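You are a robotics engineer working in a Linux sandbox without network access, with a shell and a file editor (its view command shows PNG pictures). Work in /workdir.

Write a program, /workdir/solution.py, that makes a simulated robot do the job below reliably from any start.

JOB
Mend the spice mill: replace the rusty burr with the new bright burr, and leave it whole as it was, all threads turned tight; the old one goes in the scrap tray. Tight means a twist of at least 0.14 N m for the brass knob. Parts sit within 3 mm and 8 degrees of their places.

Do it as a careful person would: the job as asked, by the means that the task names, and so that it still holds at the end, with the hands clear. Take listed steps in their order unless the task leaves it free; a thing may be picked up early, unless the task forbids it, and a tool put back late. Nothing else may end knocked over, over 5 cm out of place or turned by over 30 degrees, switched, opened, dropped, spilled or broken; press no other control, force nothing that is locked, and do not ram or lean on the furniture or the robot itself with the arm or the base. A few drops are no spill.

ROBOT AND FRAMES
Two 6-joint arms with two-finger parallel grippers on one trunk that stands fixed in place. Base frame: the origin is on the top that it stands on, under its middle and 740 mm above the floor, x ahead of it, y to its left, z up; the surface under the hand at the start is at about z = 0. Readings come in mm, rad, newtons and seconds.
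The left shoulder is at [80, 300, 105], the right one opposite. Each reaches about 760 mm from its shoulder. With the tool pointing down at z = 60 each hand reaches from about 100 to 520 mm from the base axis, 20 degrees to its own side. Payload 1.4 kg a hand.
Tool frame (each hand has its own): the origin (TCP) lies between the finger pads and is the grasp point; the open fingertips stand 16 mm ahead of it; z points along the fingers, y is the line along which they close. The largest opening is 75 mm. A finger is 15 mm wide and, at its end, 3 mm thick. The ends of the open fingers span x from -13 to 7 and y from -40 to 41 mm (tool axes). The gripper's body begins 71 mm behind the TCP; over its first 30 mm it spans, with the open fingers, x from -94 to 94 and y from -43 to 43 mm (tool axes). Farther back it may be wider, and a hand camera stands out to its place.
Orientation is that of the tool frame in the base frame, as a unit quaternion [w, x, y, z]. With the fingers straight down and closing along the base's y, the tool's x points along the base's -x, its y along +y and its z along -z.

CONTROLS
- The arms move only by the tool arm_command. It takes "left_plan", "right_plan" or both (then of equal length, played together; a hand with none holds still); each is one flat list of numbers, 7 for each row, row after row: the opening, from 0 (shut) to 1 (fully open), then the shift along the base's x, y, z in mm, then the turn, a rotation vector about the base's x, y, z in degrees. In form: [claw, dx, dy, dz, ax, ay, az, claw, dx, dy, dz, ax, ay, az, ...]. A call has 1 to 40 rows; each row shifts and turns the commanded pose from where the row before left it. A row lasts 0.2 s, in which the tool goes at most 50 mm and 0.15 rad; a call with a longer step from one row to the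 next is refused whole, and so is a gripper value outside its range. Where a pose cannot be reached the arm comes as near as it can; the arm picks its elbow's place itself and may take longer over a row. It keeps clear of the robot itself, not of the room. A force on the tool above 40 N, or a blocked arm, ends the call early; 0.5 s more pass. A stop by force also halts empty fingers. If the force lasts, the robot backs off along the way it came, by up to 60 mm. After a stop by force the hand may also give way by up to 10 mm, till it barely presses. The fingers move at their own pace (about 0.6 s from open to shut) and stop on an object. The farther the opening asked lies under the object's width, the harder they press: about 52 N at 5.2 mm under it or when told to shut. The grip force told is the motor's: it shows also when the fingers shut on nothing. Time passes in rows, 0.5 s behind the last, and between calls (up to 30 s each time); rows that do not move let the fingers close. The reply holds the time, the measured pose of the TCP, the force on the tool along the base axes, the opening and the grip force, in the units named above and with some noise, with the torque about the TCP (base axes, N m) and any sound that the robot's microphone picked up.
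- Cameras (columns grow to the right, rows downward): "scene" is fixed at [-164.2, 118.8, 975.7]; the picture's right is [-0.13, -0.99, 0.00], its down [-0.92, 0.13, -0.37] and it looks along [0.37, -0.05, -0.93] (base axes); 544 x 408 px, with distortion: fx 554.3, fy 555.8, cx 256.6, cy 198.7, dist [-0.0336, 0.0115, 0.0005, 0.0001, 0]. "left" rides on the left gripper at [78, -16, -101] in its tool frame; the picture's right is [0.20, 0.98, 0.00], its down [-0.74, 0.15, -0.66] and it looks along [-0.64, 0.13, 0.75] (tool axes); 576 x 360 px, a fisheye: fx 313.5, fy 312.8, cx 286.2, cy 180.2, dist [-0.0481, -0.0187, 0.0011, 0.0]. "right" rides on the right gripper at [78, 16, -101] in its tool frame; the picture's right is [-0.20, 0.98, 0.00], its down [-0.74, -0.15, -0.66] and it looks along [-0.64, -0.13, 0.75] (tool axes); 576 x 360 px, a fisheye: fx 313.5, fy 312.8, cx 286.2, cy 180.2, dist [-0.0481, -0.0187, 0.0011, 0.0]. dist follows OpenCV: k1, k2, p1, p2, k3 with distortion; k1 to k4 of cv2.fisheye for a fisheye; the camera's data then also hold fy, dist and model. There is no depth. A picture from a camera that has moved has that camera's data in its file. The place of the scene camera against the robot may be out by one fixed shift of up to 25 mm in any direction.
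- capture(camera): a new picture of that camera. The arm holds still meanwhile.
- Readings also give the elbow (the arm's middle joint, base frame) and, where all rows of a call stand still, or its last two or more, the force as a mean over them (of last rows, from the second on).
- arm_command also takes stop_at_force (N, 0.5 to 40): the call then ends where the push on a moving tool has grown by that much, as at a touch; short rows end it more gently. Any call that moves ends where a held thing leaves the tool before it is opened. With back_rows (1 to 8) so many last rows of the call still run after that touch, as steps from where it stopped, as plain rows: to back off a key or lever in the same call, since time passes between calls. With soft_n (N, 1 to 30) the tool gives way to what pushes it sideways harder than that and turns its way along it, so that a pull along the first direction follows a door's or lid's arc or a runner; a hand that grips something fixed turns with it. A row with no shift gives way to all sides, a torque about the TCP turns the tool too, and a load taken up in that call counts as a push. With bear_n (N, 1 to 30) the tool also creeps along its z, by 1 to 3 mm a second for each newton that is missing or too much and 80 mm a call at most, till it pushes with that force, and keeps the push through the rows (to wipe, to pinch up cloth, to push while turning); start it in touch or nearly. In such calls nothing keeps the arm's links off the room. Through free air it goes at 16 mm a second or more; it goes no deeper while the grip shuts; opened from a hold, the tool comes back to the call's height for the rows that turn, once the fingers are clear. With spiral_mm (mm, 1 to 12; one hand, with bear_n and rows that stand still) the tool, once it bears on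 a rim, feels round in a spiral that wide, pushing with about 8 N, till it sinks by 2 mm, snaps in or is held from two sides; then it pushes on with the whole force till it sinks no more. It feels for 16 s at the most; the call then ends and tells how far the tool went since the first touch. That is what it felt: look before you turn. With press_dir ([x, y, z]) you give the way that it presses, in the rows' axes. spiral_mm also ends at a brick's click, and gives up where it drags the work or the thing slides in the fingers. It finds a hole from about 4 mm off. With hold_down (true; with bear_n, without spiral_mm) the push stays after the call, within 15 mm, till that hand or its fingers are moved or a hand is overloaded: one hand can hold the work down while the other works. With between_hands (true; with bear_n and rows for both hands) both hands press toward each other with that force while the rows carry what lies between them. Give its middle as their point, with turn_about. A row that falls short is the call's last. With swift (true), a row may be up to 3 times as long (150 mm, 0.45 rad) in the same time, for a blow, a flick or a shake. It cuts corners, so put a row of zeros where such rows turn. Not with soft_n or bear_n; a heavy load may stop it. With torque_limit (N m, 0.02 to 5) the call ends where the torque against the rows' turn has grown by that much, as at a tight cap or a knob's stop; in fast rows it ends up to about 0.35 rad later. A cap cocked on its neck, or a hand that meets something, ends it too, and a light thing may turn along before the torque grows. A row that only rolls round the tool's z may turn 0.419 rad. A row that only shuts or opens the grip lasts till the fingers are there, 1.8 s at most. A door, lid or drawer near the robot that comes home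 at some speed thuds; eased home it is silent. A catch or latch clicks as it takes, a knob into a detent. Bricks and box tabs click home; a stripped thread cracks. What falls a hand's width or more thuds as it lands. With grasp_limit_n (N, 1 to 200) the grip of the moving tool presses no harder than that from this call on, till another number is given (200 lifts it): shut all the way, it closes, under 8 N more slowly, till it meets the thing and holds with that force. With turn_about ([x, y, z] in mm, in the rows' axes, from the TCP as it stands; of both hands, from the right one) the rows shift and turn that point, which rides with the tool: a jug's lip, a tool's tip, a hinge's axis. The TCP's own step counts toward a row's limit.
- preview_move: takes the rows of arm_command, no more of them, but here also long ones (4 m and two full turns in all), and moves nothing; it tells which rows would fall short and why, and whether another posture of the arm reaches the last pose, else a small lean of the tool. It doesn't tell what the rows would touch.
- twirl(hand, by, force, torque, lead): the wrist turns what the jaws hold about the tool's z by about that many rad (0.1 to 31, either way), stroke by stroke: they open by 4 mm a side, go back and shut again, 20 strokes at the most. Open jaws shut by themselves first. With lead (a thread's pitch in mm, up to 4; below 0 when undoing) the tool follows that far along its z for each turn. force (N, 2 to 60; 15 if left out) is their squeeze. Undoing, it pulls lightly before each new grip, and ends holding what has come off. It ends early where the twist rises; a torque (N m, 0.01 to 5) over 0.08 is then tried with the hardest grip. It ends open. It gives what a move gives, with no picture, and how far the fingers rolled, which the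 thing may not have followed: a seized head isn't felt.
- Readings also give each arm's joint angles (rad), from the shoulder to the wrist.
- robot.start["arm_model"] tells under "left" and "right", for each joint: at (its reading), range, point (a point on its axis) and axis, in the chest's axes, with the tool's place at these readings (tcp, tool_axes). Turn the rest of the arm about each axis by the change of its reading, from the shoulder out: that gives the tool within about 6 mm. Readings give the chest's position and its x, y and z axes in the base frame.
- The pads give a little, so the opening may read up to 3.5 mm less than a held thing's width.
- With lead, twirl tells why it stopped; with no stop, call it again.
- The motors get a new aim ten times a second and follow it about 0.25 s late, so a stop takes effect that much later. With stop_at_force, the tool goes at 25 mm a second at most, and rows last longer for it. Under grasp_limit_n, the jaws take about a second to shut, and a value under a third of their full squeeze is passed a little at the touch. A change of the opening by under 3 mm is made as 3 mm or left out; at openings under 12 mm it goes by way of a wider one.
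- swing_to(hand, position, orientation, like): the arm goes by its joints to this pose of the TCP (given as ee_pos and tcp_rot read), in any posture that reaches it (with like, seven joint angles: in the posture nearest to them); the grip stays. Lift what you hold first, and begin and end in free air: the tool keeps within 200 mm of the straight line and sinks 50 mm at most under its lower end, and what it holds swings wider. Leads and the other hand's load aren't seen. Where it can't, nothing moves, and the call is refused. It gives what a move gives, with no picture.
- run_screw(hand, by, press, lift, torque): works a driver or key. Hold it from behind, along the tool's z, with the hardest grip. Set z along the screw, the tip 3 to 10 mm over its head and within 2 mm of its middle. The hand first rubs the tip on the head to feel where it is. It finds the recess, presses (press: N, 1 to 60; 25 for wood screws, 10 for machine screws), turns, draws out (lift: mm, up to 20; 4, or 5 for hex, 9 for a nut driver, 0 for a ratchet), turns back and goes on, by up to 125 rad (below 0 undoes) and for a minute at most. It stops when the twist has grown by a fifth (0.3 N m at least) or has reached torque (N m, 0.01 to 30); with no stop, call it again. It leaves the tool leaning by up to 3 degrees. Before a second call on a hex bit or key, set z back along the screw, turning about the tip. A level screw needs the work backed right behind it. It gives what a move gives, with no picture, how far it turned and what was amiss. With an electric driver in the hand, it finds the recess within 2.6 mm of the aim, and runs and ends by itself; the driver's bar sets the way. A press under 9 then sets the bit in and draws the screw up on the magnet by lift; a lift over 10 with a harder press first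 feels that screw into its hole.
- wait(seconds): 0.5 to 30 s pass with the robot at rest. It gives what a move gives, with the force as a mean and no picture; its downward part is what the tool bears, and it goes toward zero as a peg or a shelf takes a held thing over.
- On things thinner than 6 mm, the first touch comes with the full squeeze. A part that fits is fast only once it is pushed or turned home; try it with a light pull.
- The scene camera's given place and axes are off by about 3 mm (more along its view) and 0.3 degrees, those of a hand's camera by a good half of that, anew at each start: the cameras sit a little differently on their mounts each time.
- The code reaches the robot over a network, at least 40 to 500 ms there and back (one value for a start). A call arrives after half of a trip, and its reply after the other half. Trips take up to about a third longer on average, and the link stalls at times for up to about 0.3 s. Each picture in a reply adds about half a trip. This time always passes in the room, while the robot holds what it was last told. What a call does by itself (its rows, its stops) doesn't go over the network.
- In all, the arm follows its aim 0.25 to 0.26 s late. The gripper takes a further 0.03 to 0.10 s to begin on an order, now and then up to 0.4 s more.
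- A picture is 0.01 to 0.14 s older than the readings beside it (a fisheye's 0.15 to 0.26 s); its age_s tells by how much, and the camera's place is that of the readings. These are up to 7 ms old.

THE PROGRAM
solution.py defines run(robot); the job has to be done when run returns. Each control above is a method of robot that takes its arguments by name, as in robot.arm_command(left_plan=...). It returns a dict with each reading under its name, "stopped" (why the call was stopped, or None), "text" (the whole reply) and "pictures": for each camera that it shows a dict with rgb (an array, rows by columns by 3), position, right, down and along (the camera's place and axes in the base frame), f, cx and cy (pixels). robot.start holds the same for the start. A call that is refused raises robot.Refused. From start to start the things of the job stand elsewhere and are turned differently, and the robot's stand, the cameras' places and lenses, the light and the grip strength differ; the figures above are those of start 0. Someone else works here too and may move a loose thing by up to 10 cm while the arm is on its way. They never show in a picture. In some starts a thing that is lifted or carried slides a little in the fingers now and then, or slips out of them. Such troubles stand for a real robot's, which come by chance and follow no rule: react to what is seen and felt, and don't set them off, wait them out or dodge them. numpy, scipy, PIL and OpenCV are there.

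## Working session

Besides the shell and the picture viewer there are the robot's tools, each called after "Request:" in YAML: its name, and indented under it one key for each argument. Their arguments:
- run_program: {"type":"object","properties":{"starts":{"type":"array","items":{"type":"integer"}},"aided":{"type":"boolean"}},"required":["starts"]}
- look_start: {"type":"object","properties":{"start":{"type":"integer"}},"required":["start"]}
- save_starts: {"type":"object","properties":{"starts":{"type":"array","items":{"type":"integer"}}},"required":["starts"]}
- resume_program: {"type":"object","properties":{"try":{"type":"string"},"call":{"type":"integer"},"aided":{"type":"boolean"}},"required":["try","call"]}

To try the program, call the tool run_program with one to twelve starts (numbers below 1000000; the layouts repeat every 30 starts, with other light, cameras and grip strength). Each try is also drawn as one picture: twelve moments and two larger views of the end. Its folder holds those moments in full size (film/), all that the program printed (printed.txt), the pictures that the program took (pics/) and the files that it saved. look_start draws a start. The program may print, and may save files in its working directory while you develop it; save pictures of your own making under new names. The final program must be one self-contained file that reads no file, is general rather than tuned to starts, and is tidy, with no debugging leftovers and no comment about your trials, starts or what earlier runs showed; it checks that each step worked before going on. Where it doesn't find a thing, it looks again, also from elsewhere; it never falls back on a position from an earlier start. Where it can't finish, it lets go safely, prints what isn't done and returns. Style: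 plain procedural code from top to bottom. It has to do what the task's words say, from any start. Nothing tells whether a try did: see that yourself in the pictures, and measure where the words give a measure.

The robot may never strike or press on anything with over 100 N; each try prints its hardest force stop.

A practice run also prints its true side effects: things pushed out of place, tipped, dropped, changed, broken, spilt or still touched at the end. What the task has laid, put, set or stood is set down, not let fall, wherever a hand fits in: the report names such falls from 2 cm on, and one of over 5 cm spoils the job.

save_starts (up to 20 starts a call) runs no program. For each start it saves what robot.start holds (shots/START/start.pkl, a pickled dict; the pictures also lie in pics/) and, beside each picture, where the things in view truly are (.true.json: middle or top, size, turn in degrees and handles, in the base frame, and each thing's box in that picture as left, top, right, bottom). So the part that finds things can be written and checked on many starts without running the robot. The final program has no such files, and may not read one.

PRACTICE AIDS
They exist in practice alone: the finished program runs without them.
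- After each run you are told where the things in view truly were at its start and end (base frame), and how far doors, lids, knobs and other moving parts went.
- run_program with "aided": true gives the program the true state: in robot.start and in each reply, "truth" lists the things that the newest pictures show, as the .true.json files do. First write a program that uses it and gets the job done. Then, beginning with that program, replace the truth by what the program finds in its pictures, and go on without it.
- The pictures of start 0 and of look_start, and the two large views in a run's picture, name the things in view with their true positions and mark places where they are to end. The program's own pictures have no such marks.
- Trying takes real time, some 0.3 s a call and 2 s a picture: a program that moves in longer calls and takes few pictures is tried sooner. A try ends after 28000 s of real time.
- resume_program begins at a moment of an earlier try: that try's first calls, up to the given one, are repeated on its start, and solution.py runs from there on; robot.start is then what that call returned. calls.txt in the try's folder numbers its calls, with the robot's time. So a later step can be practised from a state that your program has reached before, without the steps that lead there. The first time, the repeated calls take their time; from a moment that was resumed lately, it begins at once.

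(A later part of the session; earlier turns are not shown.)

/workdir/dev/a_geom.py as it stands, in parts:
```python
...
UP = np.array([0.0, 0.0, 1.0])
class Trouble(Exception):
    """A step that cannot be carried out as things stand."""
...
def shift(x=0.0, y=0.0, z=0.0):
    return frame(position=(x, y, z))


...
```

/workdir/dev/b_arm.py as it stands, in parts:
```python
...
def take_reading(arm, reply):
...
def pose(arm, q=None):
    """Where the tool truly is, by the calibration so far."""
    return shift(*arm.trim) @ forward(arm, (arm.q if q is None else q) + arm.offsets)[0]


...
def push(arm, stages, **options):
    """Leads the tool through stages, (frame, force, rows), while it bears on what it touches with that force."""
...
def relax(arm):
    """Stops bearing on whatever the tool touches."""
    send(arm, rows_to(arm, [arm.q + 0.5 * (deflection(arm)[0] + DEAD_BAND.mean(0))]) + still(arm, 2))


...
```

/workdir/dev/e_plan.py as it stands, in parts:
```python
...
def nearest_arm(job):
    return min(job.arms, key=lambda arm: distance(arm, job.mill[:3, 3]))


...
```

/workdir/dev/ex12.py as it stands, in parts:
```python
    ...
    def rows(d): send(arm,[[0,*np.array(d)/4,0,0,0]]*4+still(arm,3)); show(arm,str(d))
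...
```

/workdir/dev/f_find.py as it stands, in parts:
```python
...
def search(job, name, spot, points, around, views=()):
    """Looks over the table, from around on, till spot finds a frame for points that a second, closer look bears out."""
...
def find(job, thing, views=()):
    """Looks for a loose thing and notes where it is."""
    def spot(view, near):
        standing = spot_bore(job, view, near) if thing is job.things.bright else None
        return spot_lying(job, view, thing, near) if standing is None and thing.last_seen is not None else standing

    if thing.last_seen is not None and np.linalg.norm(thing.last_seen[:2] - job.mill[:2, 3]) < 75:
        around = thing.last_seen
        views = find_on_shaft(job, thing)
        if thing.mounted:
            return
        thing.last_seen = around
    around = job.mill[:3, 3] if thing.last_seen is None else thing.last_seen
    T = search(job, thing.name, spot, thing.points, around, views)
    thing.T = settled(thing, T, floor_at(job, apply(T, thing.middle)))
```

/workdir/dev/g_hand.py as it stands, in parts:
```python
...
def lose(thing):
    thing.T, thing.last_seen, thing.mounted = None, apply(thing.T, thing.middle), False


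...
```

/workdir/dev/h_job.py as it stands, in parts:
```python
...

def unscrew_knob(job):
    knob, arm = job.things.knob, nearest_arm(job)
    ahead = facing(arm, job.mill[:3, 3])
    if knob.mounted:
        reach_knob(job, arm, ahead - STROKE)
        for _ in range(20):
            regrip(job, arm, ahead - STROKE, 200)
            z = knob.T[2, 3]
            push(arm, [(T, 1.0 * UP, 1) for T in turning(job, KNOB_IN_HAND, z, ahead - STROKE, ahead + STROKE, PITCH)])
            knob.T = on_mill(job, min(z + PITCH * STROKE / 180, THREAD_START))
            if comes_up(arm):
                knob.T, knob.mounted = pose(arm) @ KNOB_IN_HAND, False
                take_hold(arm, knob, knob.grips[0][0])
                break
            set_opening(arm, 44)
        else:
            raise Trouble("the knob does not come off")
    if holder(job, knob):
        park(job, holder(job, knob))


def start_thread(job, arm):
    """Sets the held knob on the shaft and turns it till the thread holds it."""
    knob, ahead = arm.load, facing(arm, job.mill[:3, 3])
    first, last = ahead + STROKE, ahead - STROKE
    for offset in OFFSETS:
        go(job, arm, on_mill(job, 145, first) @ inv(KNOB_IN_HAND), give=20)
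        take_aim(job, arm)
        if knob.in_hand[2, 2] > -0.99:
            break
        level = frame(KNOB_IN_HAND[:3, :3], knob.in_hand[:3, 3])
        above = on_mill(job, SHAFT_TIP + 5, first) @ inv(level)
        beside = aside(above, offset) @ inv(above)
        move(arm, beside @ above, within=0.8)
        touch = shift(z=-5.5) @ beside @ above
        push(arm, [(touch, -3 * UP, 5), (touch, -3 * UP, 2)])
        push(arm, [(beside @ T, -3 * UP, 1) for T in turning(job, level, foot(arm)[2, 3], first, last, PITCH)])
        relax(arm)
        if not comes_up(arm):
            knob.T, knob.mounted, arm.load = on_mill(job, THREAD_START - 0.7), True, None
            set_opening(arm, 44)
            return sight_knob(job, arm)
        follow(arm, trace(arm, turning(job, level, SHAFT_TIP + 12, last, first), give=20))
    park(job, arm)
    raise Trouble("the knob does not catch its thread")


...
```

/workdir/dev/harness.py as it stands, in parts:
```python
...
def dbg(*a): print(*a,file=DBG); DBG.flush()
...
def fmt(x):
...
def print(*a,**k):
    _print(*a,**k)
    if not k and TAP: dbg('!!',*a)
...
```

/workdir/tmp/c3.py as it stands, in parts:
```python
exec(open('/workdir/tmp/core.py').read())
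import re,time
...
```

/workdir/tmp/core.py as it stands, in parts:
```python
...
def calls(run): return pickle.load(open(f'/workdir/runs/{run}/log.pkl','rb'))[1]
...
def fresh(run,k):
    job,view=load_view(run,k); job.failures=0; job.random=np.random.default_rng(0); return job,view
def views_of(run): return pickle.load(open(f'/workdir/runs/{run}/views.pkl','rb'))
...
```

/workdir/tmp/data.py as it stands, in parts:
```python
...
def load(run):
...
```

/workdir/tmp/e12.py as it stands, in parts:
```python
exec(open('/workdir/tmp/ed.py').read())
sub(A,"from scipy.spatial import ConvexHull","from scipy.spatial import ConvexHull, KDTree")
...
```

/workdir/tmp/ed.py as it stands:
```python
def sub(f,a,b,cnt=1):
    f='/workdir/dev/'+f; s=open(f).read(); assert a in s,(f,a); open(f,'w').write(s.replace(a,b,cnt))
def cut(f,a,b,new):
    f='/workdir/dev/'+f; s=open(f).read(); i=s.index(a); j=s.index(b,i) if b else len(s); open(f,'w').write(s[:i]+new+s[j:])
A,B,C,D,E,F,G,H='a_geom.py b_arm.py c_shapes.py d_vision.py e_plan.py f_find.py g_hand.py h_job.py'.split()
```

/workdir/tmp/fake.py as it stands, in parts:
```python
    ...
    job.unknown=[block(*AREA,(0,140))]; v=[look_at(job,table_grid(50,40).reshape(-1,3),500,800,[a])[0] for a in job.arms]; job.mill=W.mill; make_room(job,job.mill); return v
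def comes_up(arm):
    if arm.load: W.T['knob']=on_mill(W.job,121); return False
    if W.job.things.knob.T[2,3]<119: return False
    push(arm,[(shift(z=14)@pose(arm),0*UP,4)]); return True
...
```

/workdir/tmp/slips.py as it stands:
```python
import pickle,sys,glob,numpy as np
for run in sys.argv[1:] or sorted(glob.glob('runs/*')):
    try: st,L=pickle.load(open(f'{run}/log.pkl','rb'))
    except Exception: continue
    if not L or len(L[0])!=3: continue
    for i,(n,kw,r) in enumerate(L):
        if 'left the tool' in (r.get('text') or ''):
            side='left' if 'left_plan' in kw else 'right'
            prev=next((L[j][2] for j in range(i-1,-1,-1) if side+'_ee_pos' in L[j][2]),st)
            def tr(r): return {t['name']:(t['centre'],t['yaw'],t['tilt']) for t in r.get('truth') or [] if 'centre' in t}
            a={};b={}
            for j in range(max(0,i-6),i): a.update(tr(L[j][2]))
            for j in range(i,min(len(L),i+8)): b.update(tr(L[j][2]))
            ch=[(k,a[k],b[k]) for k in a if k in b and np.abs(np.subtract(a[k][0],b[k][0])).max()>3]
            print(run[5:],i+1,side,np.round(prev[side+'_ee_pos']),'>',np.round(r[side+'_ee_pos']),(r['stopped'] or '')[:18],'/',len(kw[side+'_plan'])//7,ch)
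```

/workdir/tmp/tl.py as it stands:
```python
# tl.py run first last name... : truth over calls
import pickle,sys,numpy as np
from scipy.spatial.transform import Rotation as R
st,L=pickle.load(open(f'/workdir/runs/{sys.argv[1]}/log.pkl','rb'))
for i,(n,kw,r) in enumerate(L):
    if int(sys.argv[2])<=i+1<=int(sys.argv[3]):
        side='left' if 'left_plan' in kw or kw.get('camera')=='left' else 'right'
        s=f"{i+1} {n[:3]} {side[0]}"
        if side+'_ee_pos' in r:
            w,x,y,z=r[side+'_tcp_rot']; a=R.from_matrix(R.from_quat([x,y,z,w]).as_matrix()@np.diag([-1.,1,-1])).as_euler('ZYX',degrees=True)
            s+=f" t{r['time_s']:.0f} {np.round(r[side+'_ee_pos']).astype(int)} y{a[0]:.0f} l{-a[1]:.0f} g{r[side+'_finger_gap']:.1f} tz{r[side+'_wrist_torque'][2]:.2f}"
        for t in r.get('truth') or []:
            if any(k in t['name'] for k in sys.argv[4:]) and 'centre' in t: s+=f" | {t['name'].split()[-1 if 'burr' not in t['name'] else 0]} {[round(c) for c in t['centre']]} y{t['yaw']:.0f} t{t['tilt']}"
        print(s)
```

```bash
cd /workdir; cat > tmp/c7.py <<'EOF'
import pickle,sys,numpy as np
from scipy.spatial.transform import Rotation as R
for run in sys.argv[1:]:
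    st,L=pickle.load(open(f'/workdir/runs/{run}/log.pkl','rb')); out=[]; n=0
    marks=[int(l.split()[-1]) for l in open(f'/workdir/runs/{run}/dbg.txt') if l.startswith('==')]
    for i in range(marks[2],min(marks[3],marks[2]+135)):
        name,kw,r=L[i]
        if name!='arm_command': continue
        side='left' if 'left_plan' in kw else 'right'; rows=np.reshape(kw[side+'_plan'],(-1,7))
        if rows[-1,0]==0 and len(rows)>20:
            z=[L[j][2][side+'_ee_pos'][2] for j in range(i-1,i+4) if side+'_ee_pos' in L[j][2] and np.reshape(L[j][1].get(side+'_plan',[1]*7),(-1,7))[-1,0]==0]
            k=[t['centre'] for j in (i-1,i,i+1,i+2) for t in L[j][2].get('truth') or [] if 'knob' in t['name']]
            out.append(f"#{i+1} z{z[0]:.1f} {np.round(np.diff(z),1)} k{[c[2] for c in k]} up{np.sum(np.reshape(L[i+1][1][side+'_plan'],(-1,7))[:,3]):.1f}")
    print(run); print('\n'.join(out[6:]))
EOF
python3 tmp/c7.py 028_start25 028_start11 028_start3 028_start0; cat tmp/fake1.txt | cut -c1-420
```

```text
028_start25
#81 z144.0 [-2.9  0.2 -0.3] k[129.0, 129.0, 129.0, 129.0] up12.0
#88 z143.7 [-2.9  0.5 -0.3] k[129.0, 130.0, 130.0, 130.0] up10.8
#95 z144.2 [-2.6  0.4 -0.3] k[130.0, 131.0, 131.0, 131.0] up10.3
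#103 z145.1 [-2.5  0.3 -0.4] k[131.0, 131.0, 131.0, 131.0] up10.8
#110 z145.5 [-2.2  1.6 -0.3] k[131.0, 132.0, 134.0, 134.0] up10.2
#117 z146.1 [-0.8  2.8 -0.1] k[132.0, 134.0, 137.0, 137.0] up10.3
#124 z146.8 [-2.4  1.2 -0.2] k[132.0, 132.0, 133.0, 133.0] up10.3
#131 z148.1 [-2.8  2.1  0.1] k[132.0, 132.0, 134.0, 134.0] up11.4
#138 z147.5 [-2.4  2.3  0.2] k[132.0, 133.0, 134.0, 135.0] up11.9
#145 z146.9 [-0.9  3.4  0. ] k[132.0, 135.0, 138.0, 138.0] up11.3
#152 z146.1 [-2.2  2.1 -0.1] k[132.0, 132.0, 134.0, 134.0] up10.2
#159 z146.8 [-1.9  1.  -0.2] k[132.0, 133.0, 134.0, 134.0] up10.2
#167 z147.5 [-2.3  2.9 -0.1] k[132.0, 133.0, 136.0, 136.0] up11.3
028_start11
#92 z142.5 [ 1.   0.1 -0.1] k[129.0, 129.0, 129.0, 129.0] up11.4
#98 z142.4 [ 1.5  0.3 -0.4] k[129.0, 130.0, 130.0, 130.0] up10.6
#105 z142.2 [ 0.9  0.3 -0.3] k[130.0, 131.0, 131.0, 131.0] up10.3
#111 z144.5 [ 0.9  0.3 -0.3] k[131.0, 131.0, 131.0, 131.0] up9.2
#117 z143.4 [ 3.3  2.  -0.2] k[131.0, 134.0, 136.0, 136.0] up9.7
#123 z144.7 [ 1.9  0.7 -0.2] k[132.0, 134.0, 134.0, 134.0] up8.8
#129 z145.4 [4.3 2.2 0. ] k[132.0, 136.0, 138.0, 138.0] up9.4
028_start3
#86 z138.0 [ 0.   0.3 -0.2] k[129.0, 129.0, 129.0, 129.0] up9.8
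#92 z138.6 [ 0.4  0.3 -0.3] k[129.0, 130.0, 130.0, 130.0] up9.3
#98 z138.5 [ 0.4  0.6 -0.3] k[130.0, 131.0, 131.0, 131.0] up9.7
#105 z139.6 [ 0.4  0.3 -0.3] k[131.0, 131.0, 131.0, 131.0] up10.3
#111 z141.3 [ 1.7  0.9 -0.1] k[131.0, 133.0, 134.0, 134.0] up10.7
#118 z140.4 [ 3.6  2.4 -0.1] k[132.0, 136.0, 138.0, 138.0] up11.4
103 calls 508 rows 3581 pics 91 takes 21 minc (2.4, 12, 408) cpu 27 DROP knob [249. 173.  15.] 90 x1 | fit_knob: the knob cannot be taken up x1 | DROP knob [225.   9.  20.] 180 x1 | DROP knob [289. 241.   0.] 0 x1
109 calls 158 rows 1538 pics 37 takes 2 minc (16.7, 18, 102) cpu 23 DROP rusty burr [261.   4.  18.] 96 x1 | scrap_rusty_burr: no hand can take the rusty burr where it lies x7 | Not done: scrap_rusty_burr, fit_burr, fit_crank, fit_knob, inspect_mill, inspect_tray x1
112 calls 306 rows 3026 pics 49 takes 8 minc (-6.3, 17, 115) cpu 53 DROP rusty burr [ 235. -198.    4.] 0 x1 | DROP crank [78. 19. 13.] 158 x1 | DROP crank [199. 362.   0.] 0 x1
115 calls 207 rows 1884 pics 41 takes 6 minc (8.1, 3, 162) cpu 27 DROP knob [147. 234.   0.] 0 x1 | fit_knob: a place is out of the right arm's reach x5 | DROP knob [209. 129.   0.] 0 x1 | fit_knob: no hand can take the knob where it lies x2 | Not done: fit_knob, inspect_mill, inspect_tray x1
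117 calls 180 rows 1633 pics 34 takes 4 minc (11.0, 6, 142) cpu 12 DROP knob [ 95. -29.  15.] 90 x1 | fit_knob: no hand can take the knob where it lies x8 | Not done: fit_knob, inspect_mill, inspect_tray x1
118 calls 151 rows 1414 pics 27 takes 3 minc (8.9, 6, 135) cpu 32 DROP crank [261.  32.   0.] 0 x1 | fit_crank: no hand can take the crank where it lies x8 | Not done: fit_crank, fit_knob, inspect_mill, inspect_tray x1
119 calls 273 rows 2347 pics 54 takes 9 minc (15.1, 18, 102) cpu 29 DROP bright burr [ 5. 96. 18.] 96 x1 | DROP knob [165.  69.   0.] 0 x1 | DROP knob [277. -22.   0.] 0 x1 | fit_knob: no hand can take the knob where it lies x6 | Not done: fit_knob, inspect_mill, inspect_tray x1
120 calls 257 rows 2135 pics 50 takes 9 minc (13.3, 18, 100) cpu 32 DROP crank [231. 343.  13.] 158 x1 | DROP knob [68. 46.  0.] 0 x1 | fit_knob: no hand can take the knob where it lies x7 | Not done: fit_knob, inspect_mill, inspect_tray x1
122 calls 176 rows 1622 pics 34 takes 4 minc (8.4, 6, 138) cpu 12 DROP crank [329. 118.  14.] 92 x1 | fit_crank: no hand can take the crank where it lies x7 | Not done: fit_crank, fit_knob, inspect_mill, inspect_tray x1
123 calls 344 rows 3356 pics 58 takes 10 minc (-1.8, 17, 124) cpu 38 DROP crank [135.  14.  13.] 158 x1 | DROP rusty burr [ 221. -110.    4.] 0 x1 | DROP crank [156.  47.   0.] 0 x1
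124 calls 155 rows 1426 pics 28 takes 3 minc (12.9, 6, 155) cpu 11 DROP crank [186. 366.  14.] 92 x1 | fit_crank: no hand can take the crank where it lies x8 | Not done: fit_crank, fit_knob, inspect_mill, inspect_tray x1
126 calls 279 rows 2726 pics 45 takes 7 minc (-2.2, 21, 123) cpu 18 DROP bright burr [169. 313.   0.] 0 x1
128 calls 338 rows 3117 pics 56 takes 10 minc (2.9, 20, 150) cpu 29 DROP crank [295. 172.  13.] 157 x1 | DROP rusty burr [ 267. -226.    0.] 0 x1 | DROP bright burr [ 59. 128.   0.] 0 x1
130 calls 207 rows 1901 pics 42 takes 5 minc (14.7, 21, 127) cpu 16 DROP knob [176.  24.  15.] 90 x1 | DROP bright burr [102. 164.   0.] 0 x1 | fit_knob: no hand can take the knob where it lies x8 | Not done: fit_knob, inspect_mill, inspect_tray x1
131 calls 164 rows 1575 pics 40 takes 2 minc (15.1, 18, 102) cpu 17 DROP rusty burr [287. -80.  18.] 96 x1 | scrap_rusty_burr: no hand can take the rusty burr where it lies x7 | Not done: scrap_rusty_burr, fit_burr, fit_crank, fit_knob, inspect_mill, inspect_tray x1
133 calls 150 rows 1435 pics 30 takes 3 minc (15.1, 18, 100) cpu 12 DROP crank [168. 397.  14.] 92 x1 | DROP bright burr [ 83. -10.  18.] 96 x1 | fit_burr: no hand can take the bright burr where it lies x7 | Not done: fit_burr, fit_crank, fit_knob, inspect_mill, inspect_tray x1
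136 calls 355 rows 3191 pics 60 takes 11 minc (1.7, 14, 187) cpu 23 DROP crank [133. 159.  13.] 158 x1 | DROP crank [176. 209.  14.] 92 x1 | DROP crank [255. 241.  13.] 158 x1
137 calls 1269 rows 6145 pics 241 takes 71 minc (3.0, 21, 140) cpu 79 DROP knob [ 85. 101.  20.] 180 x1 | DROP crank [326. -44.  13.] 158 x1 | DROP bright burr [213. 105.   0.] 0 x1 | fit_crank: the crank cannot be taken up x5
138 calls 614 rows 4017 pics 112 takes 28 minc (1.4, 0, 470) cpu 42 DROP crank [187. 308.  13.] 158 x1 | DROP rusty burr [ 248. -177.   18.] 96 x1 | DROP rusty burr [366. -39.   0.] 0 x1 | fit_crank: the crank cannot be taken up x1
139 calls 145 rows 1399 pics 26 takes 3 minc (14.7, 21, 118) cpu 15 DROP bright burr [152. 125.  18.] 96 x1 | fit_burr: no hand can take the bright burr where it lies x7 | Not done: fit_burr, fit_crank, fit_knob, inspect_mill, inspect_tray x1
142 calls 541 rows 3695 pics 96 takes 24 minc (10.6, 3, 139) cpu 41 DROP bright burr [268. 120.  18.] 96 x1 | DROP bright burr [172. 217.  18.] 96 x1 | fit_burr: the bright burr cannot be taken up x1 | DROP bright burr [230. 193.  18.] 96 x1
143 calls 154 rows 1495 pics 27 takes 3 minc (15.1, 18, 103) cpu 15 DROP crank [ 153. -152.   14.] 92 x1 | fit_crank: no hand can take the crank where it lies x8 | Not done: fit_crank, fit_knob, inspect_mill, inspect_tray x1
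144 calls 177 rows 1617 pics 34 takes 4 minc (13.2, 6, 154) cpu 19 DROP crank [326. -14.  14.] 92 x1 | fit_crank: no hand can take the crank where it lies x7 | Not done: fit_crank, fit_knob, inspect_mill, inspect_tray x1
145 calls 696 rows 4331 pics 126 takes 34 minc (10.1, 3, 123) cpu 65 DROP knob [219. 185.  15.] 90 x1 | DROP crank [228. 283.  14.] 92 x1 | fit_crank: the crank cannot be taken up x1 | DROP crank [214. 423.  14.] 92 x1
146 calls 669 rows 4772 pics 120 takes 31 minc (9.7, 3, 187) cpu 59 DROP crank [225. 190.  13.] 157 x1 | DROP rusty burr [ 227. -145.    4.] 0 x1 | DROP bright burr [332. -35.   0.] 0 x1 | fit_crank: the crank cannot be taken up x2
147 calls 205 rows 1848 pics 41 takes 5 minc (8.0, 18, 166) cpu 35 DROP knob [199. -41.   4.] 0 x1 | DROP knob [267.  11.  20.] 180 x1 | fit_knob: no hand can take the knob where it lies x7 | Not done: fit_knob, inspect_mill, inspect_tray x1
148 calls 533 rows 3793 pics 97 takes 23 minc (14.8, 6, 137) cpu 51 DROP crank [301. 129.  13.] 157 x1 | DROP crank [311. 178.  13.] 158 x1 | DROP crank [124. 129.  13.] 158 x1 | fit_crank: the crank cannot be taken up x1
149 calls 1332 rows 7245 pics 253 takes 75 minc (11.4, 6, 154) cpu 166 DROP knob [162. 208.  20.] 180 x1 | DROP crank [122.  85.  13.] 158 x1 | DROP crank [118.   4.  13.] 158 x1 | fit_crank: the crank cannot be taken up x2 | fit_knob: the knob cannot be taken up x2
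150 calls 172 rows 1625 pics 33 takes 4 minc (13.3, 18, 101) cpu 36 DROP crank [ 63. 116.   0.] 0 x1 | fit_crank: no hand can take the crank where it lies x7 | Not done: fit_crank, fit_knob, inspect_mill, inspect_tray x1
151 calls 237 rows 2163 pics 51 takes 6 minc (-5.6, 13, 211) cpu 35 DROP knob [289.  -7.   0.] 0 x1 | DROP knob [ 197. -148.    0.] 0 x1 | DROP knob [ 191. -169.   15.] 90 x1 | fit_knob: no hand can take the knob where it lies x6 | Not done: fit_knob, inspect_mill, inspect_tray x1
153 calls 232 rows 1854 pics 40 takes 14 minc (13.7, 21, 122) cpu 52 DROP knob [155.  53.  20.] 180 x1 | fit_knob: a place is out of the right arm's reach x8 | withdraw: a place is out of the right arm's reach x8 | Not done: fit_knob, inspect_mill, inspect_tray x1
154 calls 180 rows 1766 pics 34 takes 4 minc (9.7, 21, 157) cpu 23 DROP knob [128. -10.   0.] 0 x1 | DROP rusty burr [ 185. -115.    4.] 0 x1 | DROP crank [337. -37.  14.] 92 x1 | fit_crank: no hand can take the crank where it lies x7 | Not done: fit_crank, fit_knob, inspect_mill, inspect_tray x1
156 calls 180 rows 1685 pics 35 takes 4 minc (14.9, 21, 144) cpu 57 DROP knob [131. 114.   0.] 0 x1 | DROP crank [264. 247.  13.] 157 x1 | DROP rusty burr [188.  50.   0.] 0 x1 | fit_crank: no hand can take the crank where it lies x8 | Not done: fit_crank, fit_knob, inspect_mill, inspect_tray x1
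165 calls 164 rows 1631 pics 31 takes 3 minc (14.9, 6, 164) cpu 24 DROP crank [318. 299.  14.] 92 x1 | fit_crank: no hand can take the crank where it lies x8 | Not done: fit_crank, fit_knob, inspect_mill, inspect_tray x1
166 calls 565 rows 3916 pics 104 takes 24 minc (12.3, 7, 161) cpu 43 DROP knob [267. 164.  15.] 90 x1 | DROP rusty burr [146.  40.   0.] 0 x1 | DROP rusty burr [118. -46.  18.] 96 x1 | fit_knob: the knob cannot be taken up x1
167 calls 330 rows 3060 pics 54 takes 10 minc (-1.2, 15, 151) cpu 42 DROP crank [ 103. -134.   14.] 92 x1 | DROP crank [ 100. -103.   13.] 158 x1
171 calls 314 rows 3104 pics 53 takes 8 minc (-5.3, 0, 191) cpu 34 DROP crank [359. 124.  14.] 92 x1 | DROP crank [455. 220.  14.] 92 x1
175 calls 157 rows 1491 pics 37 takes 2 minc (16.7, 11, 33) cpu 27 DROP rusty burr [271. -85.  18.] 96 x1 | scrap_rusty_burr: no hand can take the rusty burr where it lies x7 | Not done: scrap_rusty_burr, fit_burr, fit_crank, fit_knob, inspect_mill, inspect_tray x1
177 calls 157 rows 1467 pics 30 takes 3 minc (15.9, 6, 101) cpu 18 DROP crank [276. 250.  14.] 92 x1 | fit_crank: no hand can take the crank where it lies x8 | Not done: fit_crank, fit_knob, inspect_mill, inspect_tray x1
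178 calls 309 rows 2672 pics 61 takes 11 minc (4.6, 3, 224) cpu 57 DROP crank [120. 226.  13.] 157 x1 | DROP crank [137.  28.  14.] 92 x1 | DROP knob [253.  89.  15.] 90 x1 | fit_knob: no hand can take the knob where it lies x7 | Not done: fit_knob, inspect_mill, inspect_tray x1
179 calls 182 rows 1669 pics 36 takes 4 minc (15.1, 18, 115) cpu 17 DROP knob [296. 104.  15.] 90 x1 | DROP crank [139. -48.  14.] 92 x1 | DROP bright burr [ 50. 146.   0.] 0 x1 | fit_crank: no hand can take the crank where it lies x8 | Not done: fit_crank, fit_knob, inspect_mill, inspect_tray x1
180 calls 321 rows 3251 pics 55 takes 8 minc (2.9, 3, 221) cpu 33 DROP knob [189. 152.   0.] 0 x1 | DROP knob [184. 120.  20.] 180 x1 | DROP knob [157. 207.   0.] 0 x1
182 calls 167 rows 1585 pics 30 takes 4 minc (15.1, 18, 103) cpu 20 DROP crank [111.  58.  14.] 92 x1 | DROP crank [ 86. 125.  14.] 92 x1 | fit_crank: no hand can take the crank where it lies x7 | Not done: fit_crank, fit_knob, inspect_mill, inspect_tray x1
184 calls 1717 rows 8011 pics 328 takes 101 minc (12.7, 15, 93) cpu 114 DROP knob [128.   2.  20.] 180 x1 | DROP crank [22. 74.  0.] 0 x1 | DROP crank [172. 134.  13.] 158 x1 | fit_crank: the crank cannot be taken up x3 | fit_knob: the knob cannot be taken up x4
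185 calls 294 rows 2859 pics 49 takes 7 minc (2.6, 3, 198) cpu 21 DROP knob [353.  74.  15.] 90 x1 | DROP knob [367.  95.   0.] 0 x1
187 calls 256 rows 2405 pics 50 takes 8 minc (-13.7, 0, 205) cpu 32 DROP crank [ 362. -449.   14.] 92 x1 | DROP crank [215.  62.  14.] 92 x1 | DROP crank [ 142. -138.   14.] 92 x1 | fit_crank: no hand can take the crank where it lies x5 | Not done: fit_crank, fit_knob, inspect_mill, inspect_tray x1
good 63 of 90Traceback (most recent call last):
  File "/workdir/tmp/c7.py", line 13, in <module>
    out.append(f"#{i+1} z{z[0]:.1f} {np.round(np.diff(z),1)} k{[c[2] for c in k]} up{np.sum(np.reshape(L[i+1][1][side+'_plan'],(-1,7))[:,3]):.1f}")
                                                                                                       ~~~~~~~~~^^^^^^^^^^^^^^
KeyError: 'left_plan'
```

```bash
cd /workdir; cat > tmp/c7.py <<'EOF'
import pickle,sys,numpy as np
for run in sys.argv[1:]:
    st,L=pickle.load(open(f'/workdir/runs/{run}/log.pkl','rb')); out=[]
    for i in range(1,len(L)-4):
        name,kw,r=L[i]
        if name!='arm_command': continue
        side='left' if 'left_plan' in kw else 'right'; rows=np.reshape(kw[side+'_plan'],(-1,7))
        if rows[-1,0]==0 and len(rows)>20 and abs(rows[:,6].sum())>150 and 'torque_limit' not in kw:
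            J=[]
            for j in range(i+1,i+4):
                if side+'_plan' in L[j][1] and np.reshape(L[j][1][side+'_plan'],(-1,7))[-1,0]==0: J.append(j)
                else: break
            s=[(round(np.reshape(L[j][1][side+'_plan'],(-1,7))[:,3].sum()),round(L[j][2][side+'_ee_pos'][2]-L[j-1][2][side+'_ee_pos'][2],1),[round(t['centre'][2]) for t in L[j][2].get('truth') or [] if 'knob' in t['name']]) for j in J]
            if any(x[1]>1.2 and x[0]>4 for x in s[:2]): out.append(f"#{i+1} {'un' if rows[:,6].sum()>0 else 'on'} "+' '.join(f'{a}>{b}{c}' for a,b,c in s))
    print(run,' | '.join(out))
EOF
python3 tmp/c7.py 026_start7 027_start{0,1,7,10} 028_start{0,10,6,12,14,3}; python3 tmp/slips.py runs/027* runs/028* | cut -c1-260
```

```text
026_start7 
027_start0 #149 un 13>3.8[138] 4>7.9[146] -119>-110.0[40]
027_start1 #106 un 12>4.0[136] 2>8.5[145] -113>-100.7[40] | #253 on 5>0.2[136] 12>8.4[144] 5>8.5[153]
027_start7 #122 un 13>2.6[134] -7>-0.1[134] | #128 un 12>3.7[135] 2>7.5[144] -120>-110.8[38]
027_start10 #108 un 11>1.8[136] -6>-0.1[136] | #114 un 11>2.4[135] -6>-0.1[135] | #120 un 11>2.8[137] -5>-0.1[137] | #126 un 10>1.5[133] -7>-0.1[134] | #134 un 12>3.1[138] -5>-0.2[138] | #141 un 10>4.0[136] 4>6.7[143] -117>-107.5[36]
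028_start0 #112 un 11>2.2[137] -6>-0.1[137] | #118 un 11>1.8[135] -8>0.1[135] | #126 un 13>4.0[141] 3>8.6[150] -124>-113.7[40]
028_start10 #115 un 12>4.2[137] 4>8.0[146] -117>-108.8[37]
028_start6 #109 un 12>4.2[137] 4>8.2[145] -117>-107.2[37]
028_start12 #108 un 12>2.2[134] -7>-0.2[134] | #114 un 12>2.6[136] -8>-0.3[136] | #122 un 12>7.7[140] 4>6.0[146] -122>-112.3[36]
028_start14 #115 un 12>2.1[135] -7>-0.2[135] | #121 un 13>4.5[139] 1>8.2[148] -124>-115.1[38]
028_start3 #118 un 11>2.4[138] -7>-0.1[138]
027_start1 173 left [264. 189.  48.] > [266. 188.  74.] stopped in row 6 ( / 6 [('bright burr', ([262.0, 190.0, 36.0], 48.0, 0), ([249.0, 190.0, 36.0], 22.0, 0))]
028_start12 260 right [  53. -109.   19.] > [  53. -109.   44.] stopped in row 6 ( / 6 []
028_start25 190 left [240.  83. 145.] > [258.  88. 142.] stopped in row 25  / 28 []
028_start25 199 left [241.  83. 146.] > [260.  84. 144.] stopped in row 25  / 28 []
```

```bash
cd /workdir; grep -v "spot_lying(view[0-9]* knob None) = None" runs/028_start25/dbg.txt | sed -n 9,32p | cut -c1-200; python3 tmp/tl.py 028_start25 186 212 knob | cut -c1-120; grep -v "spot_lying(view[0-9]* knob None) = None" runs/028_start11/dbg.txt | sed -n 9,20p | cut -c1-200;
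```

```text
 #35 spot_bore(view13 [162.95  99.49   0.  ]) = <163.1 98.0 0.7 y26.2 t0.4> 
== unscrew_knob at call 35
!! unscrew_knob: the knob does not come off
#177 t501 > put_in_order()
   #190 STOP stopped in row 25 (left hand): the held thing left the tool; the commanded pose is now the measured one
   #199 STOP stopped in row 25 (left hand): the held thing left the tool; the commanded pose is now the measured one
#201 t555 > set_down(left <235.0 220.0 0.0 y5.4 t0.0>)
 #203 in_hand_look(left view18) = fit<3.9 0.1 -17.0 y-0.6 t11.5> s0.32 n156 
 #208 lower(left <235.0 220.0 0.0 y5.4 t0.0>) = -6.48 
  #211 spot_lying(view19 knob [235.12 219.59  10.  ]) = None TRUE [235.0, 80.0, 132.0] y-125.0 t0 score 0.00 [0. 0. 0.]
 #211 relocate(knob view19) = False TRUE [235.0, 80.0, 132.0] y-125.0 t0
== take_off_crank at call 211
#211 t573 > find(knob)
 #249 spot_lying(view33 knob None) = <361.0 70.1 15.2 y-22.0 t90.2> TRUE [235.0, 80.0, 132.0] y-125.0 t0 score 0.68 [0.48 0.68 0.57]
 #251 spot_lying(view34 knob [351.16  75.02   0.  ]) = None TRUE [235.0, 80.0, 132.0] y-125.0 t0 score 0.00 [0. 0. 0.]
 #261 spot_lying(view37 knob None) = <349.3 18.0 15.5 y-61.8 t90.2> TRUE [235.0, 80.0, 132.0] y-125.0 t0 score 0.69 [0.45 0.69 0.54]
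 #263 spot_lying(view38 knob [342.54  26.76   0.  ]) = None TRUE [235.0, 80.0, 132.0] y-125.0 t0 score 0.00 [0. 0. 0.]
 #272 spot_lying(view41 knob None) = <357.9 65.2 15.3 y152.7 t89.8> TRUE [235.0, 80.0, 132.0] y-125.0 t0 score 0.72 [0.49 0.72 0.56]
 #274 spot_lying(view42 knob [348.71  71.34   0.  ]) = None TRUE [235.0, 80.0, 132.0] y-125.0 t0 score 0.00 [0. 0. 0.]
 #274 find TROUBLE the knob cannot be found
!! take_off_crank: the knob cannot be found
#274 t800 > put_in_order()
#276 t804 > find(knob)
 #293 spot_lying(view50 knob None) = <361.1 8.7 15.2 y38.6 t90.2> TRUE [235.0, 80.0, 132.0] y-130.0 t0 score 0.57 [0.46 0.57 0.46]
186 arm l t518 [239  84 146] y-150 l-1 g44.1 tz-0.06 | knob [235, 80, 132] y-99 t0
187 arm l t520 [240  84 144] y-150 l-2 g44.1 tz-0.04 | knob [235, 80, 132] y-99 t0
188 arm l t522 [240  83 145] y-150 l-2 g44.1 tz-0.02 | knob [235, 80, 132] y-99 t0
189 arm l t523 [240  83 145] y-150 l-2 g28.9 tz-0.05 | knob [235, 80, 132] y-99 t0
190 arm l t529 [258  88 142] y28 l6 g0.0 tz0.03 | knob [235, 80, 132] y-108 t0
191 arm l t531 [259  88 143] y27 l6 g0.0 tz0.04 | knob [235, 80, 132] y-108 t0
192 arm l t532 [259  89 143] y26 l6 g0.0 tz0.03 | knob [235, 80, 132] y-108 t0
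193 arm l t534 [259  89 142] y26 l6 g44.5 tz0.09 | knob [235, 80, 132] y-108 t0
194 arm l t540 [240  81 139] y-151 l-1 g44.5 tz0.07 | knob [235, 80, 132] y-108 t0
195 arm l t541 [241  82 141] y-151 l-2 g44.5 tz0.02 | knob [235, 80, 132] y-108 t0
196 arm l t543 [240  84 145] y-150 l-2 g44.5 tz-0.09 | knob [235, 80, 132] y-108 t0
197 arm l t544 [241  83 146] y-150 l-2 g44.5 tz-0.04 | knob [235, 80, 132] y-108 t0
198 arm l t546 [241  83 146] y-150 l-2 g28.5 tz-0.03 | knob [235, 80, 132] y-108 t0
199 arm l t552 [260  84 144] y30 l5 g0.0 tz0.08 | knob [235, 80, 132] y-125 t0
200 arm l t554 [261  82 149] y30 l5 g0.0 tz0.01 | knob [235, 80, 132] y-125 t0
201 arm l t555 [261  82 159] y30 l5 g0.0 tz0.01 | knob [235, 80, 132] y-125 t0
202 arm l t560 [236 219  50] y7 l0 g0.0 tz-0.02 | knob [235, 80, 132] y-125 t0
203 cap l | knob [235, 80, 132] y-125 t0
204 arm l t562 [240 219  36] y7 l1 g0.0 tz0.05 | knob [235, 80, 132] y-125 t0
205 arm l t564 [238 219  18] y6 l1 g0.0 tz0.01 | knob [235, 80, 132] y-125 t0
206 arm l t566 [238 220  16] y7 l1 g0.0 tz0.01 | knob [235, 80, 132] y-125 t0
207 arm l t568 [238 219  15] y6 l1 g0.0 tz0.05 | knob [235, 80, 132] y-125 t0
208 arm l t569 [238 219  16] y6 l1 g0.0 tz0.07 | knob [235, 80, 132] y-125 t0
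209 arm l t571 [239 215  16] y7 l0 g20.1 tz0.02 | knob [235, 80, 132] y-125 t0
210 arm l t573 [241 216  70] y7 l1 g20.1 tz0.08 | knob [235, 80, 132] y-125 t0
211 cap l | knob [235, 80, 132] y-125 t0
212 arm l t579 [262 180 211] y68 l0 g20.1 tz-0.04 | knob [235, 80, 132] y-125 t0
 #35 spot_bore(view13 [103.92 -15.93   0.  ]) = <106.0 -15.4 -2.4 y9.9 t0.5> 
== unscrew_knob at call 35
!! unscrew_knob: the fingers did not close on the knob
#135 t377 > put_in_order()
#137 t380 > find(knob)
 #142 spot_on_shaft(knob (view16 view17)) = None TRUE [228.0, 55.0, 73.0] y-41.0 t14 score 0.38 
 #144 spot_on_shaft(knob (view17 view18)) = None TRUE [228.0, 55.0, 73.0] y-41.0 t14 score 0.33 
 #146 spot_on_shaft(knob (view18 view19)) = None TRUE [228.0, 55.0, 73.0] y-41.0 t14 score 0.30 
 #196 find TROUBLE the knob cannot be found
!! unscrew_knob: the knob cannot be found
#196 t579 > put_in_order()
#198 t583 > find(knob)
```

```bash
cd /workdir; cat > tmp/c8.py <<'EOF'
exec(open('/workdir/tmp/core.py').read())
for run in sys.argv[1:]:
    V=views_of(run); L=calls(run)
    marks=[int(l.split()[-1]) for l in open(f'/workdir/runs/{run}/dbg.txt') if l.startswith('==')]
    k=next(i for i,v in enumerate(V) if int(v['tag'][1:])>marks[2]+25); job,view=fresh(run,k); arm=nearest_arm(job); side=arm.side
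    s=f"{run} {side[0]} mill{job.mill[:2,3].round()} off{np.degrees(arm.offsets).round(1)} trim{arm.trim.round(1)}\n  "; n=0
    for i in range(marks[2],marks[3]):
        name,kw,r=L[i]
        if side+'_plan' not in kw: continue
        rows=np.reshape(kw[side+'_plan'],(-1,7))
        if rows[-1,0]==0 and len(rows)>20 and n<8:
            n+=1
            if n%4!=2: continue
            take_reading(arm,L[i-1][2]); a=pose(arm); ra=L[i-1][2][side+'_ee_pos']; take_reading(arm,r); b=pose(arm)
            s+=f" start{(a[:3,3]-job.mill[:3,3]).round(1)} end{(b[:3,3]-job.mill[:3,3]).round(1)} read{np.round(np.subtract(r[side+'_ee_pos'],ra))} F{np.round(r[side+'_ft_force'])};"
    print(s)
EOF
python3 tmp/c8.py 028_start{25,11,3,0,10,6,12,14} 027_start{1,7}
```

```text
028_start25 l mill[238.  84.] off[-0.7 -0.7  0.8 -0.2 -1.6 -1.4] trim[ 0.3  1.6 -2. ]
   start[-0.3  0.9 57. ] end[-2.3  0.5 56.8] read[-1. -0. -3.] F[ 2. -2. -1.]; start[-0.4  1.  61.1] end[-1.9  1.  60.7] read[-0.  0. -3.] F[ 0. -1. -1.];
028_start11 l mill[232.  25.] off[ 1.8  0.6 -0.2 -0.8  0.4 -2.5] trim[-1.2  0.2 -0.6]
   start[-0.5  0.8 59.5] end[-2.4 -0.2 59.9] read[-1. -5.  1.] F[ 1. -4.  0.]; start[-0.7  0.4 62.3] end[-1.9  0.4 62.5] read[ 0. -4.  1.] F[ 1. -4.  1.];
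028_start3 l mill[249.  27.] off[ 0.3  0.6 -1.1 -2.6 -0.   1.2] trim[-0.7 -0.5 -0.1]
   start[-0.3 -0.2 57.5] end[-1.4 -0.8 58. ] read[-6. -1.  1.] F[ 2. -5.  2.]; start[-0.2 -0.2 61.4] end[-1.2 -0.5 61.8] read[-5. -1.  0.] F[ 3. -6.  4.];
028_start0 l mill[136.  82.] off[-3.3 -0.   0.7  3.3  0.2  2.3] trim[-1.3 -0.  -2.5]
   start[-0.6  0.5 58.4] end[-3.4  1.1 58. ] read[ 2.  6. -1.] F[-0. -2. -0.]; start[-0.3  1.  60.5] end[-4.1  1.  59.6] read[ 2.  5. -1.] F[ 1. -2. -0.];
028_start10 l mill[186. 130.] off[ 0.6  0.6 -0.3  0.7  0.9 -0.7] trim[ 1.5  0.7 -1.8]
   start[-1.1  0.3 58.2] end[-0.1  3.  57.6] read[3. 1. 1.] F[ 2. -2. -1.]; start[-1.8  0.5 60.6] end[-0.   3.1 60.1] read[4. 1. 1.] F[ 3. -3. -0.];
028_start6 l mill[235. 124.] off[ 1.4  0.2 -0.4 -0.4  0.2 -0.4] trim[-1.5 -0.5 -1.3]
   start[-1.6  0.7 58. ] end[-1.5  0.7 58.6] read[-0. -2.  1.] F[ 3. -1. -0.]; start[-1.   0.9 61.4] end[-2.1  0.3 61.9] read[-1. -2.  1.] F[ 1. -3.  2.];
028_start12 r mill[226. -76.] off[-2.3 -0.2  0.5  4.5 -0.3 -0.4] trim[ 1.8 -0.2 -1.4]
   start[ 0.2 -0.2 57.9] end[ 1.2  0.  59.1] read[-5.  4.  2.] F[4. 3. 2.]; start[-0.2  0.5 61.2] end[ 1.9 -0.7 63.1] read[-4.  2.  2.] F[2. 2. 2.];
028_start14 l mill[227.  32.] off[0.2 0.5 0.2 3.  2.3 2.9] trim[-0.6 -0.9 -2.4]
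   start[ 0.4  0.1 58. ] end[-3.4 -2.2 58.4] read[-2.  2.  4.] F[ 2. -2. -0.]; start[ 0.3 -0.  60.8] end[-3.2 -2.2 60.6] read[-2.  2.  3.] F[ 2. -5.  1.];
027_start1 r mill[234. -71.] off[ 1.6  1.  -0.7  1.   3.8 -1.5] trim[ 1.4 -0.9 -0.3]
   start[-0.3 -0.4 58.6] end[ 1.  -0.9 60.5] read[-2. -4. -4.] F[2. 2. 3.]; start[ 0.2 -0.8 60.2] end[ 0.8 -0.8 62.2] read[-3. -4. -4.] F[4. 3. 2.];
027_start7 r mill[185. -20.] off[-0.2  0.6 -0.3  0.8 -0.5 -0.8] trim[0.1 0.5 0.3]
   start[ 0.6  0.3 59.5] end[-0.1  1.5 61.3] read[-2.  1.  2.] F[1. 3. 3.]; start[ 0.5  0.6 60.9] end[-1.4  1.6 63.2] read[-3.  0.  3.] F[2. 4. 2.];
```

```bash
cd /workdir; cat > tmp/c9.py <<'EOF'
exec(open('/workdir/tmp/core.py').read())
run='028_start25'; V=views_of(run)
for k in range(13,20):
    a=V[k]['state']['arms'][0]; print(k,V[k]['tag'],np.degrees(a['offsets']).round(1),a['trim'].round(1),np.degrees(a['sag']).round(1),V[k]['state']['job']['mill'][:2,3].round(1),fmt(V[k]['tool']))
L=calls(run)
for i in (164,165,166,185,186,187,188,189,190):
    kw=L[i][1]; rows=np.reshape(kw['left_plan'],(-1,7)); print(i+1,len(rows),rows[:,1:].sum(0).round(1),np.round(L[i][2]['left_ee_pos']),np.degrees(L[i][2]['left_joint angles']).round())
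print(np.reshape(L[189][1]['left_plan'],(-1,7))[:,1:4].cumsum(0).round().T)
print(L[189][2]['text'][:600])
EOF
python3 tmp/c9.py
```

```text
13 #35 [-0.5 -0.6  0.5  0.  -1.4 -1.2] [0. 0. 0.] [-0.1  0.3  0.3 -0.  -0.1  0.3] [237.6  84.3] <155.5 120.8 149.5 y65.1 t178.6>
14 #38 [-0.5 -0.6  0.5  0.  -1.4 -1.2] [0. 0. 0.] [-0.1  0.3  0.4 -0.3 -0.1  0.3] [237.6  84.3] <237.3 84.3 165.3 y29.5 t179.3>
15 #40 [-0.7 -0.7  0.8 -0.2 -1.6 -1.4] [ 0.3 -0.  -1.1] [-0.1 -0.2  0.4 -0.3  0.2  0.3] [237.9  84.1] <237.5 83.1 138.1 y29.8 t179.5>
16 #183 [-0.7 -0.7  0.8 -0.2 -1.6 -1.4] [ 0.3  1.6 -2. ] [-0.1 -0.2  1.5 -1.1  0.1 -0.6] [237.9  84.1] <238.0 85.2 176.4 y28.7 t178.8>
17 #185 [-0.7 -0.7  0.8 -0.2 -1.6 -1.5] [-0.2 -0.4 -0.7] [-0.3  0.   1.5 -1.1 -0.1 -0.6] [238.1  84. ] <236.9 84.2 149.3 y29.2 t179.8>
18 #203 [-0.7 -0.7  0.8 -0.2 -1.6 -1.5] [ 0.2  0.8 -0.4] [-0.3  0.2  0.1 -0.6 -0.   1.4] [238.1  84. ] <233.3 219.0 49.5 y-173.3 t179.7>
19 #211 [-0.7 -0.7  0.8 -0.2 -1.6 -1.5] [ 0.2  0.8 -0.4] [-0.3  0.1  0.2 -0.1 -0.   0.9] [238.1  84. ] <237.7 216.6 69.9 y-174.3 t178.6>
165 5 [ 3.9 -1.4  0.9  0.3 -1.2  0.3] [240.  81. 147.] [ 61.   2.   0.  98.  80.  92. -89.]
166 3 [0. 0. 0. 0. 0. 0.] [239.  82. 148.] [ 61.   2.   0.  98.  81.  92. -89.]
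167 28 [ -2.1  -0.5  -1.1  -5.5  -0.7 200.2] [240.  83. 145.] [42.  2.  0. 98. 81. 92. 92.]
186 5 [ 0.1 -0.4 -6.7  0.1  0.2  0.2] [239.  84. 146.] [ 60.   1.   0.  99.  80.  91. -89.]
187 5 [ 6.6 -4.7  7.  -0.6 -1.9 -0.5] [240.  84. 144.] [ 60.   2.   0.  99.  80.  92. -89.]
188 5 [-1.2 -0.2  1.8 -0.3  0.2 -0.3] [240.  83. 145.] [ 60.   2.   0.  99.  80.  92. -89.]
189 3 [0. 0. 0. 0. 0. 0.] [240.  83. 145.] [ 60.   2.   0.  99.  80.  92. -89.]
190 28 [ -0.7   5.8  -2.4  -5.6  -5.1 200.7] [258.  88. 142.] [42.  5.  0. 95. 78. 96. 70.]
191 5 [ 1.  -2.3  4.6 -0.7 -0.2 -0. ] [259.  88. 143.] [42.  5.  0. 94. 78. 96. 69.]
[[ 0. -0. -0. -1. -1. -1. -1. -1. -1. -2. -2. -2. -2. -2. -6. -5. -2. -2. -2. -2. -2. -2. -2. -1. -1. -1. -1. -1.]
 [ 2.  5.  5.  5.  5.  5.  5.  5.  5.  5.  5.  5.  5.  5. 10.  8.  6.  6.  6.  6.  6.  6.  6.  6.  6.  6.  6.  6.]
 [ 1.  1.  1.  0.  0.  0. -0. -0. -1. -1. -1. -1. -1. -1. -1. -2. -2. -2. -2. -3. -3. -3. -3. -3. -3. -3. -2. -2.]]
time_s: 529.0
left_ee_pos: [258.2, 88.0, 141.7]
left_tcp_rot: [0.051, -0.242, 0.969, 0.011]
left_ft_force: [0.3, -0.6, -0.5]
left_wrist_torque: [0.01, -0.03, 0.03]
left_finger_gap: 0.0
left_grip_force: 45.7
left_joint angles: [0.733, 0.089, 0.0, 1.653, 1.361, 1.669, 1.222]
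left_elbow: [91.9, 270.9, 368.0]
right_ee_pos: [191.9, -359.2, 195.7]
right_tcp_rot: [0.206, 0.216, 0.953, -0.042]
right_ft_force: [-0.7, 0.3, 0.0]
right_wrist_torque: [0.02, -0.01, 0.03]
right_finger_gap: 74.9
right_grip_force: 0.0
right_joint angles: [-0.431, -0.642, 0.0, 1.976, 1.386, 1.567, 0.016]
right_elbow: [-66.0, -2
```

```bash
cd /workdir; cat > tmp/e13.py <<'EOF'
exec(open('/workdir/tmp/ed.py').read())
cut(H,'def comes_up(','def unscrew_knob','''def comes_up(job, arm):
    """Pulls at the knob; tells whether it comes along."""
    start = pose(arm)
    for rise, least in ((13, 3), (19, 11)):
        if arm.gap > 22:
            push(arm, [(shift(z=rise) @ start, 2.5 * UP, 5)])
        if arm.gap <= 22:
            lose(job.things.knob)
            raise Trouble("the knob slipped out of the fingers")
        if pose(arm)[2, 3] - start[2, 3] < least:
            relax(arm)
            return False
    return True


''')
sub(H,"if comes_up(arm):","if comes_up(job, arm):")
sub(H,"if not comes_up(arm):","if not comes_up(job, arm):")
sub(F,'''    T = search(job, thing.name, spot, thing.points, around, views)
''','''    if thing.last_seen is not None:
        thing.last_seen = job.mill[:3, 3]
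    T = search(job, thing.name, spot, thing.points, around, views)
''')
EOF
python3 tmp/e13.py; sed -i 's/def comes_up(arm):/def comes_up(job,arm):/' tmp/fake.py; OMP_NUM_THREADS=1 V=2 timeout 575 python3 tmp/fake.py 148 148 0.012 | cut -c1-200 | head -40;  OMP_NUM_THREADS=1 V=2 timeout 575 python3 tmp/fake.py 142 142 0.012 | cut -c1-200 | head -22; OMP_NUM_THREADS=1 V=2 timeout 575 python3 tmp/fake.py 103 103 0.012 | cut -c1-200 | head -22
```

```text
148 calls 533 rows 3793 pics 97 takes 23 minc (14.8, 6, 137) cpu 40 DROP crank [301. 129.  13.] 157 x1 | DROP crank [311. 178.  13.] 158 x1 | DROP crank [124. 129.  13.] 158 x1 | fit_crank: the crank 
take crank left [185.  78. 120.] l0 t0
take rusty burr left [185.  78.  90.] l20 t0
take bright burr left [223. 200.  57.] l18 t0
take crank left [211. 446.  16.] l0 t0
take crank left [308. 205.  18.] l32 t158
take crank left [319. 103.  17.] l0 t158
take crank left [247. 219.  18.] l32 t157
take crank left [294. 234.  29.] l32 t92
take crank left [178. 208.  16.] l0 t0
take crank left [127. 205.  17.] l-34 t158
take crank left [344. 153.  38.] l30 t92
take crank left [334. 196.  38.] l30 t92
take crank left [334. 196.  38.] l44 t92
take crank left [344. 181.  38.] l30 t92
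take crank left [314. 230.  38.] l30 t92
take crank left [336. 169.  38.] l30 t92
take crank left [314. 230.  38.] l30 t92
take crank left [317. 205.  38.] l15 t92
take crank left [305. 249.  38.] l15 t92
take crank left [291. 230.  38.] l0 t92
take crank left [268. 233.  38.] l-34 t92
take crank left [300.  88.  17.] l0 t0
take knob left [235. 345.  16.] l0 t0
good 1 of 1
142 calls 541 rows 3695 pics 96 takes 24 minc (10.6, 3, 139) cpu 25 DROP bright burr [268. 120.  18.] 96 x1 | DROP bright burr [172. 217.  18.] 96 x1 | fit_burr: the bright burr cannot be taken up x1 
take crank left [234.  28. 121.] l10 t0
take rusty burr left [234.  26.  90.] l20 t0
take bright burr left [248. 166.  48.] l18 t0
take bright burr left [209. 116.  17.] l-28 t96
take bright burr left [172. 171.  18.] l15 t96
take bright burr left [247. 169.  16.] l0 t96
take bright burr left [247. 169.  16.] l0 t96
take bright burr left [256. 195.  16.] l0 t96
take bright burr left [231. 166.  16.] l0 t96
take bright burr left [247. 195.  16.] l0 t96
take bright burr left [247. 169.  16.] l0 t96
take bright burr left [256. 195.  16.] l0 t96
take bright burr left [229. 204.  16.] l0 t96
take bright burr left [231. 166.  16.] l0 t96
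take bright burr left [231. 166.  16.] l0 t96
take bright burr left [222. 168.  16.] l0 t96
take bright burr left [246. 169.  18.] l15 t96
take bright burr left [247. 169.  16.] l0 t96
take bright burr left [256. 195.  16.] l0 t96
take bright burr left [231. 166.  16.] l0 t96
take bright burr left [171. 178.  18.] l32 t96
103 calls 508 rows 3581 pics 91 takes 21 minc (2.4, 12, 408) cpu 22 DROP knob [249. 173.  15.] 90 x1 | fit_knob: the knob cannot be taken up x1 | DROP knob [225.   9.  20.] 180 x1 | DROP knob [289. 24
take crank left [187.  77. 120.] l0 t0
take rusty burr left [187.  77.  90.] l20 t0
take bright burr left [298.  45.  57.] l12 t0
take crank left [254. 334.  16.] l0 t0
take knob left [258. 182.  17.] l-15 t90
take knob left [237. 219.  16.] l0 t90
take knob left [237. 219.  16.] l0 t90
take knob left [237. 219.  16.] l0 t90
take knob left [237. 219.  16.] l0 t90
take knob left [237. 219.  16.] l0 t90
take knob left [237. 219.  16.] l0 t90
take knob left [237. 219.  16.] l0 t90
take knob left [237. 219.  16.] l0 t90
take knob left [237. 219.  16.] l0 t90
take knob left [237. 219.  16.] l0 t90
take knob left [237. 219.  16.] l0 t90
take knob left [237. 219.  17.] l0 t90
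take knob left [262. 218.  17.] l-34 t90
take knob left [285. 170.  16.] l0 t0
take knob left [226.   7.  17.] l-15 t180
take knob left [289. 241.  16.] l0 t0
```

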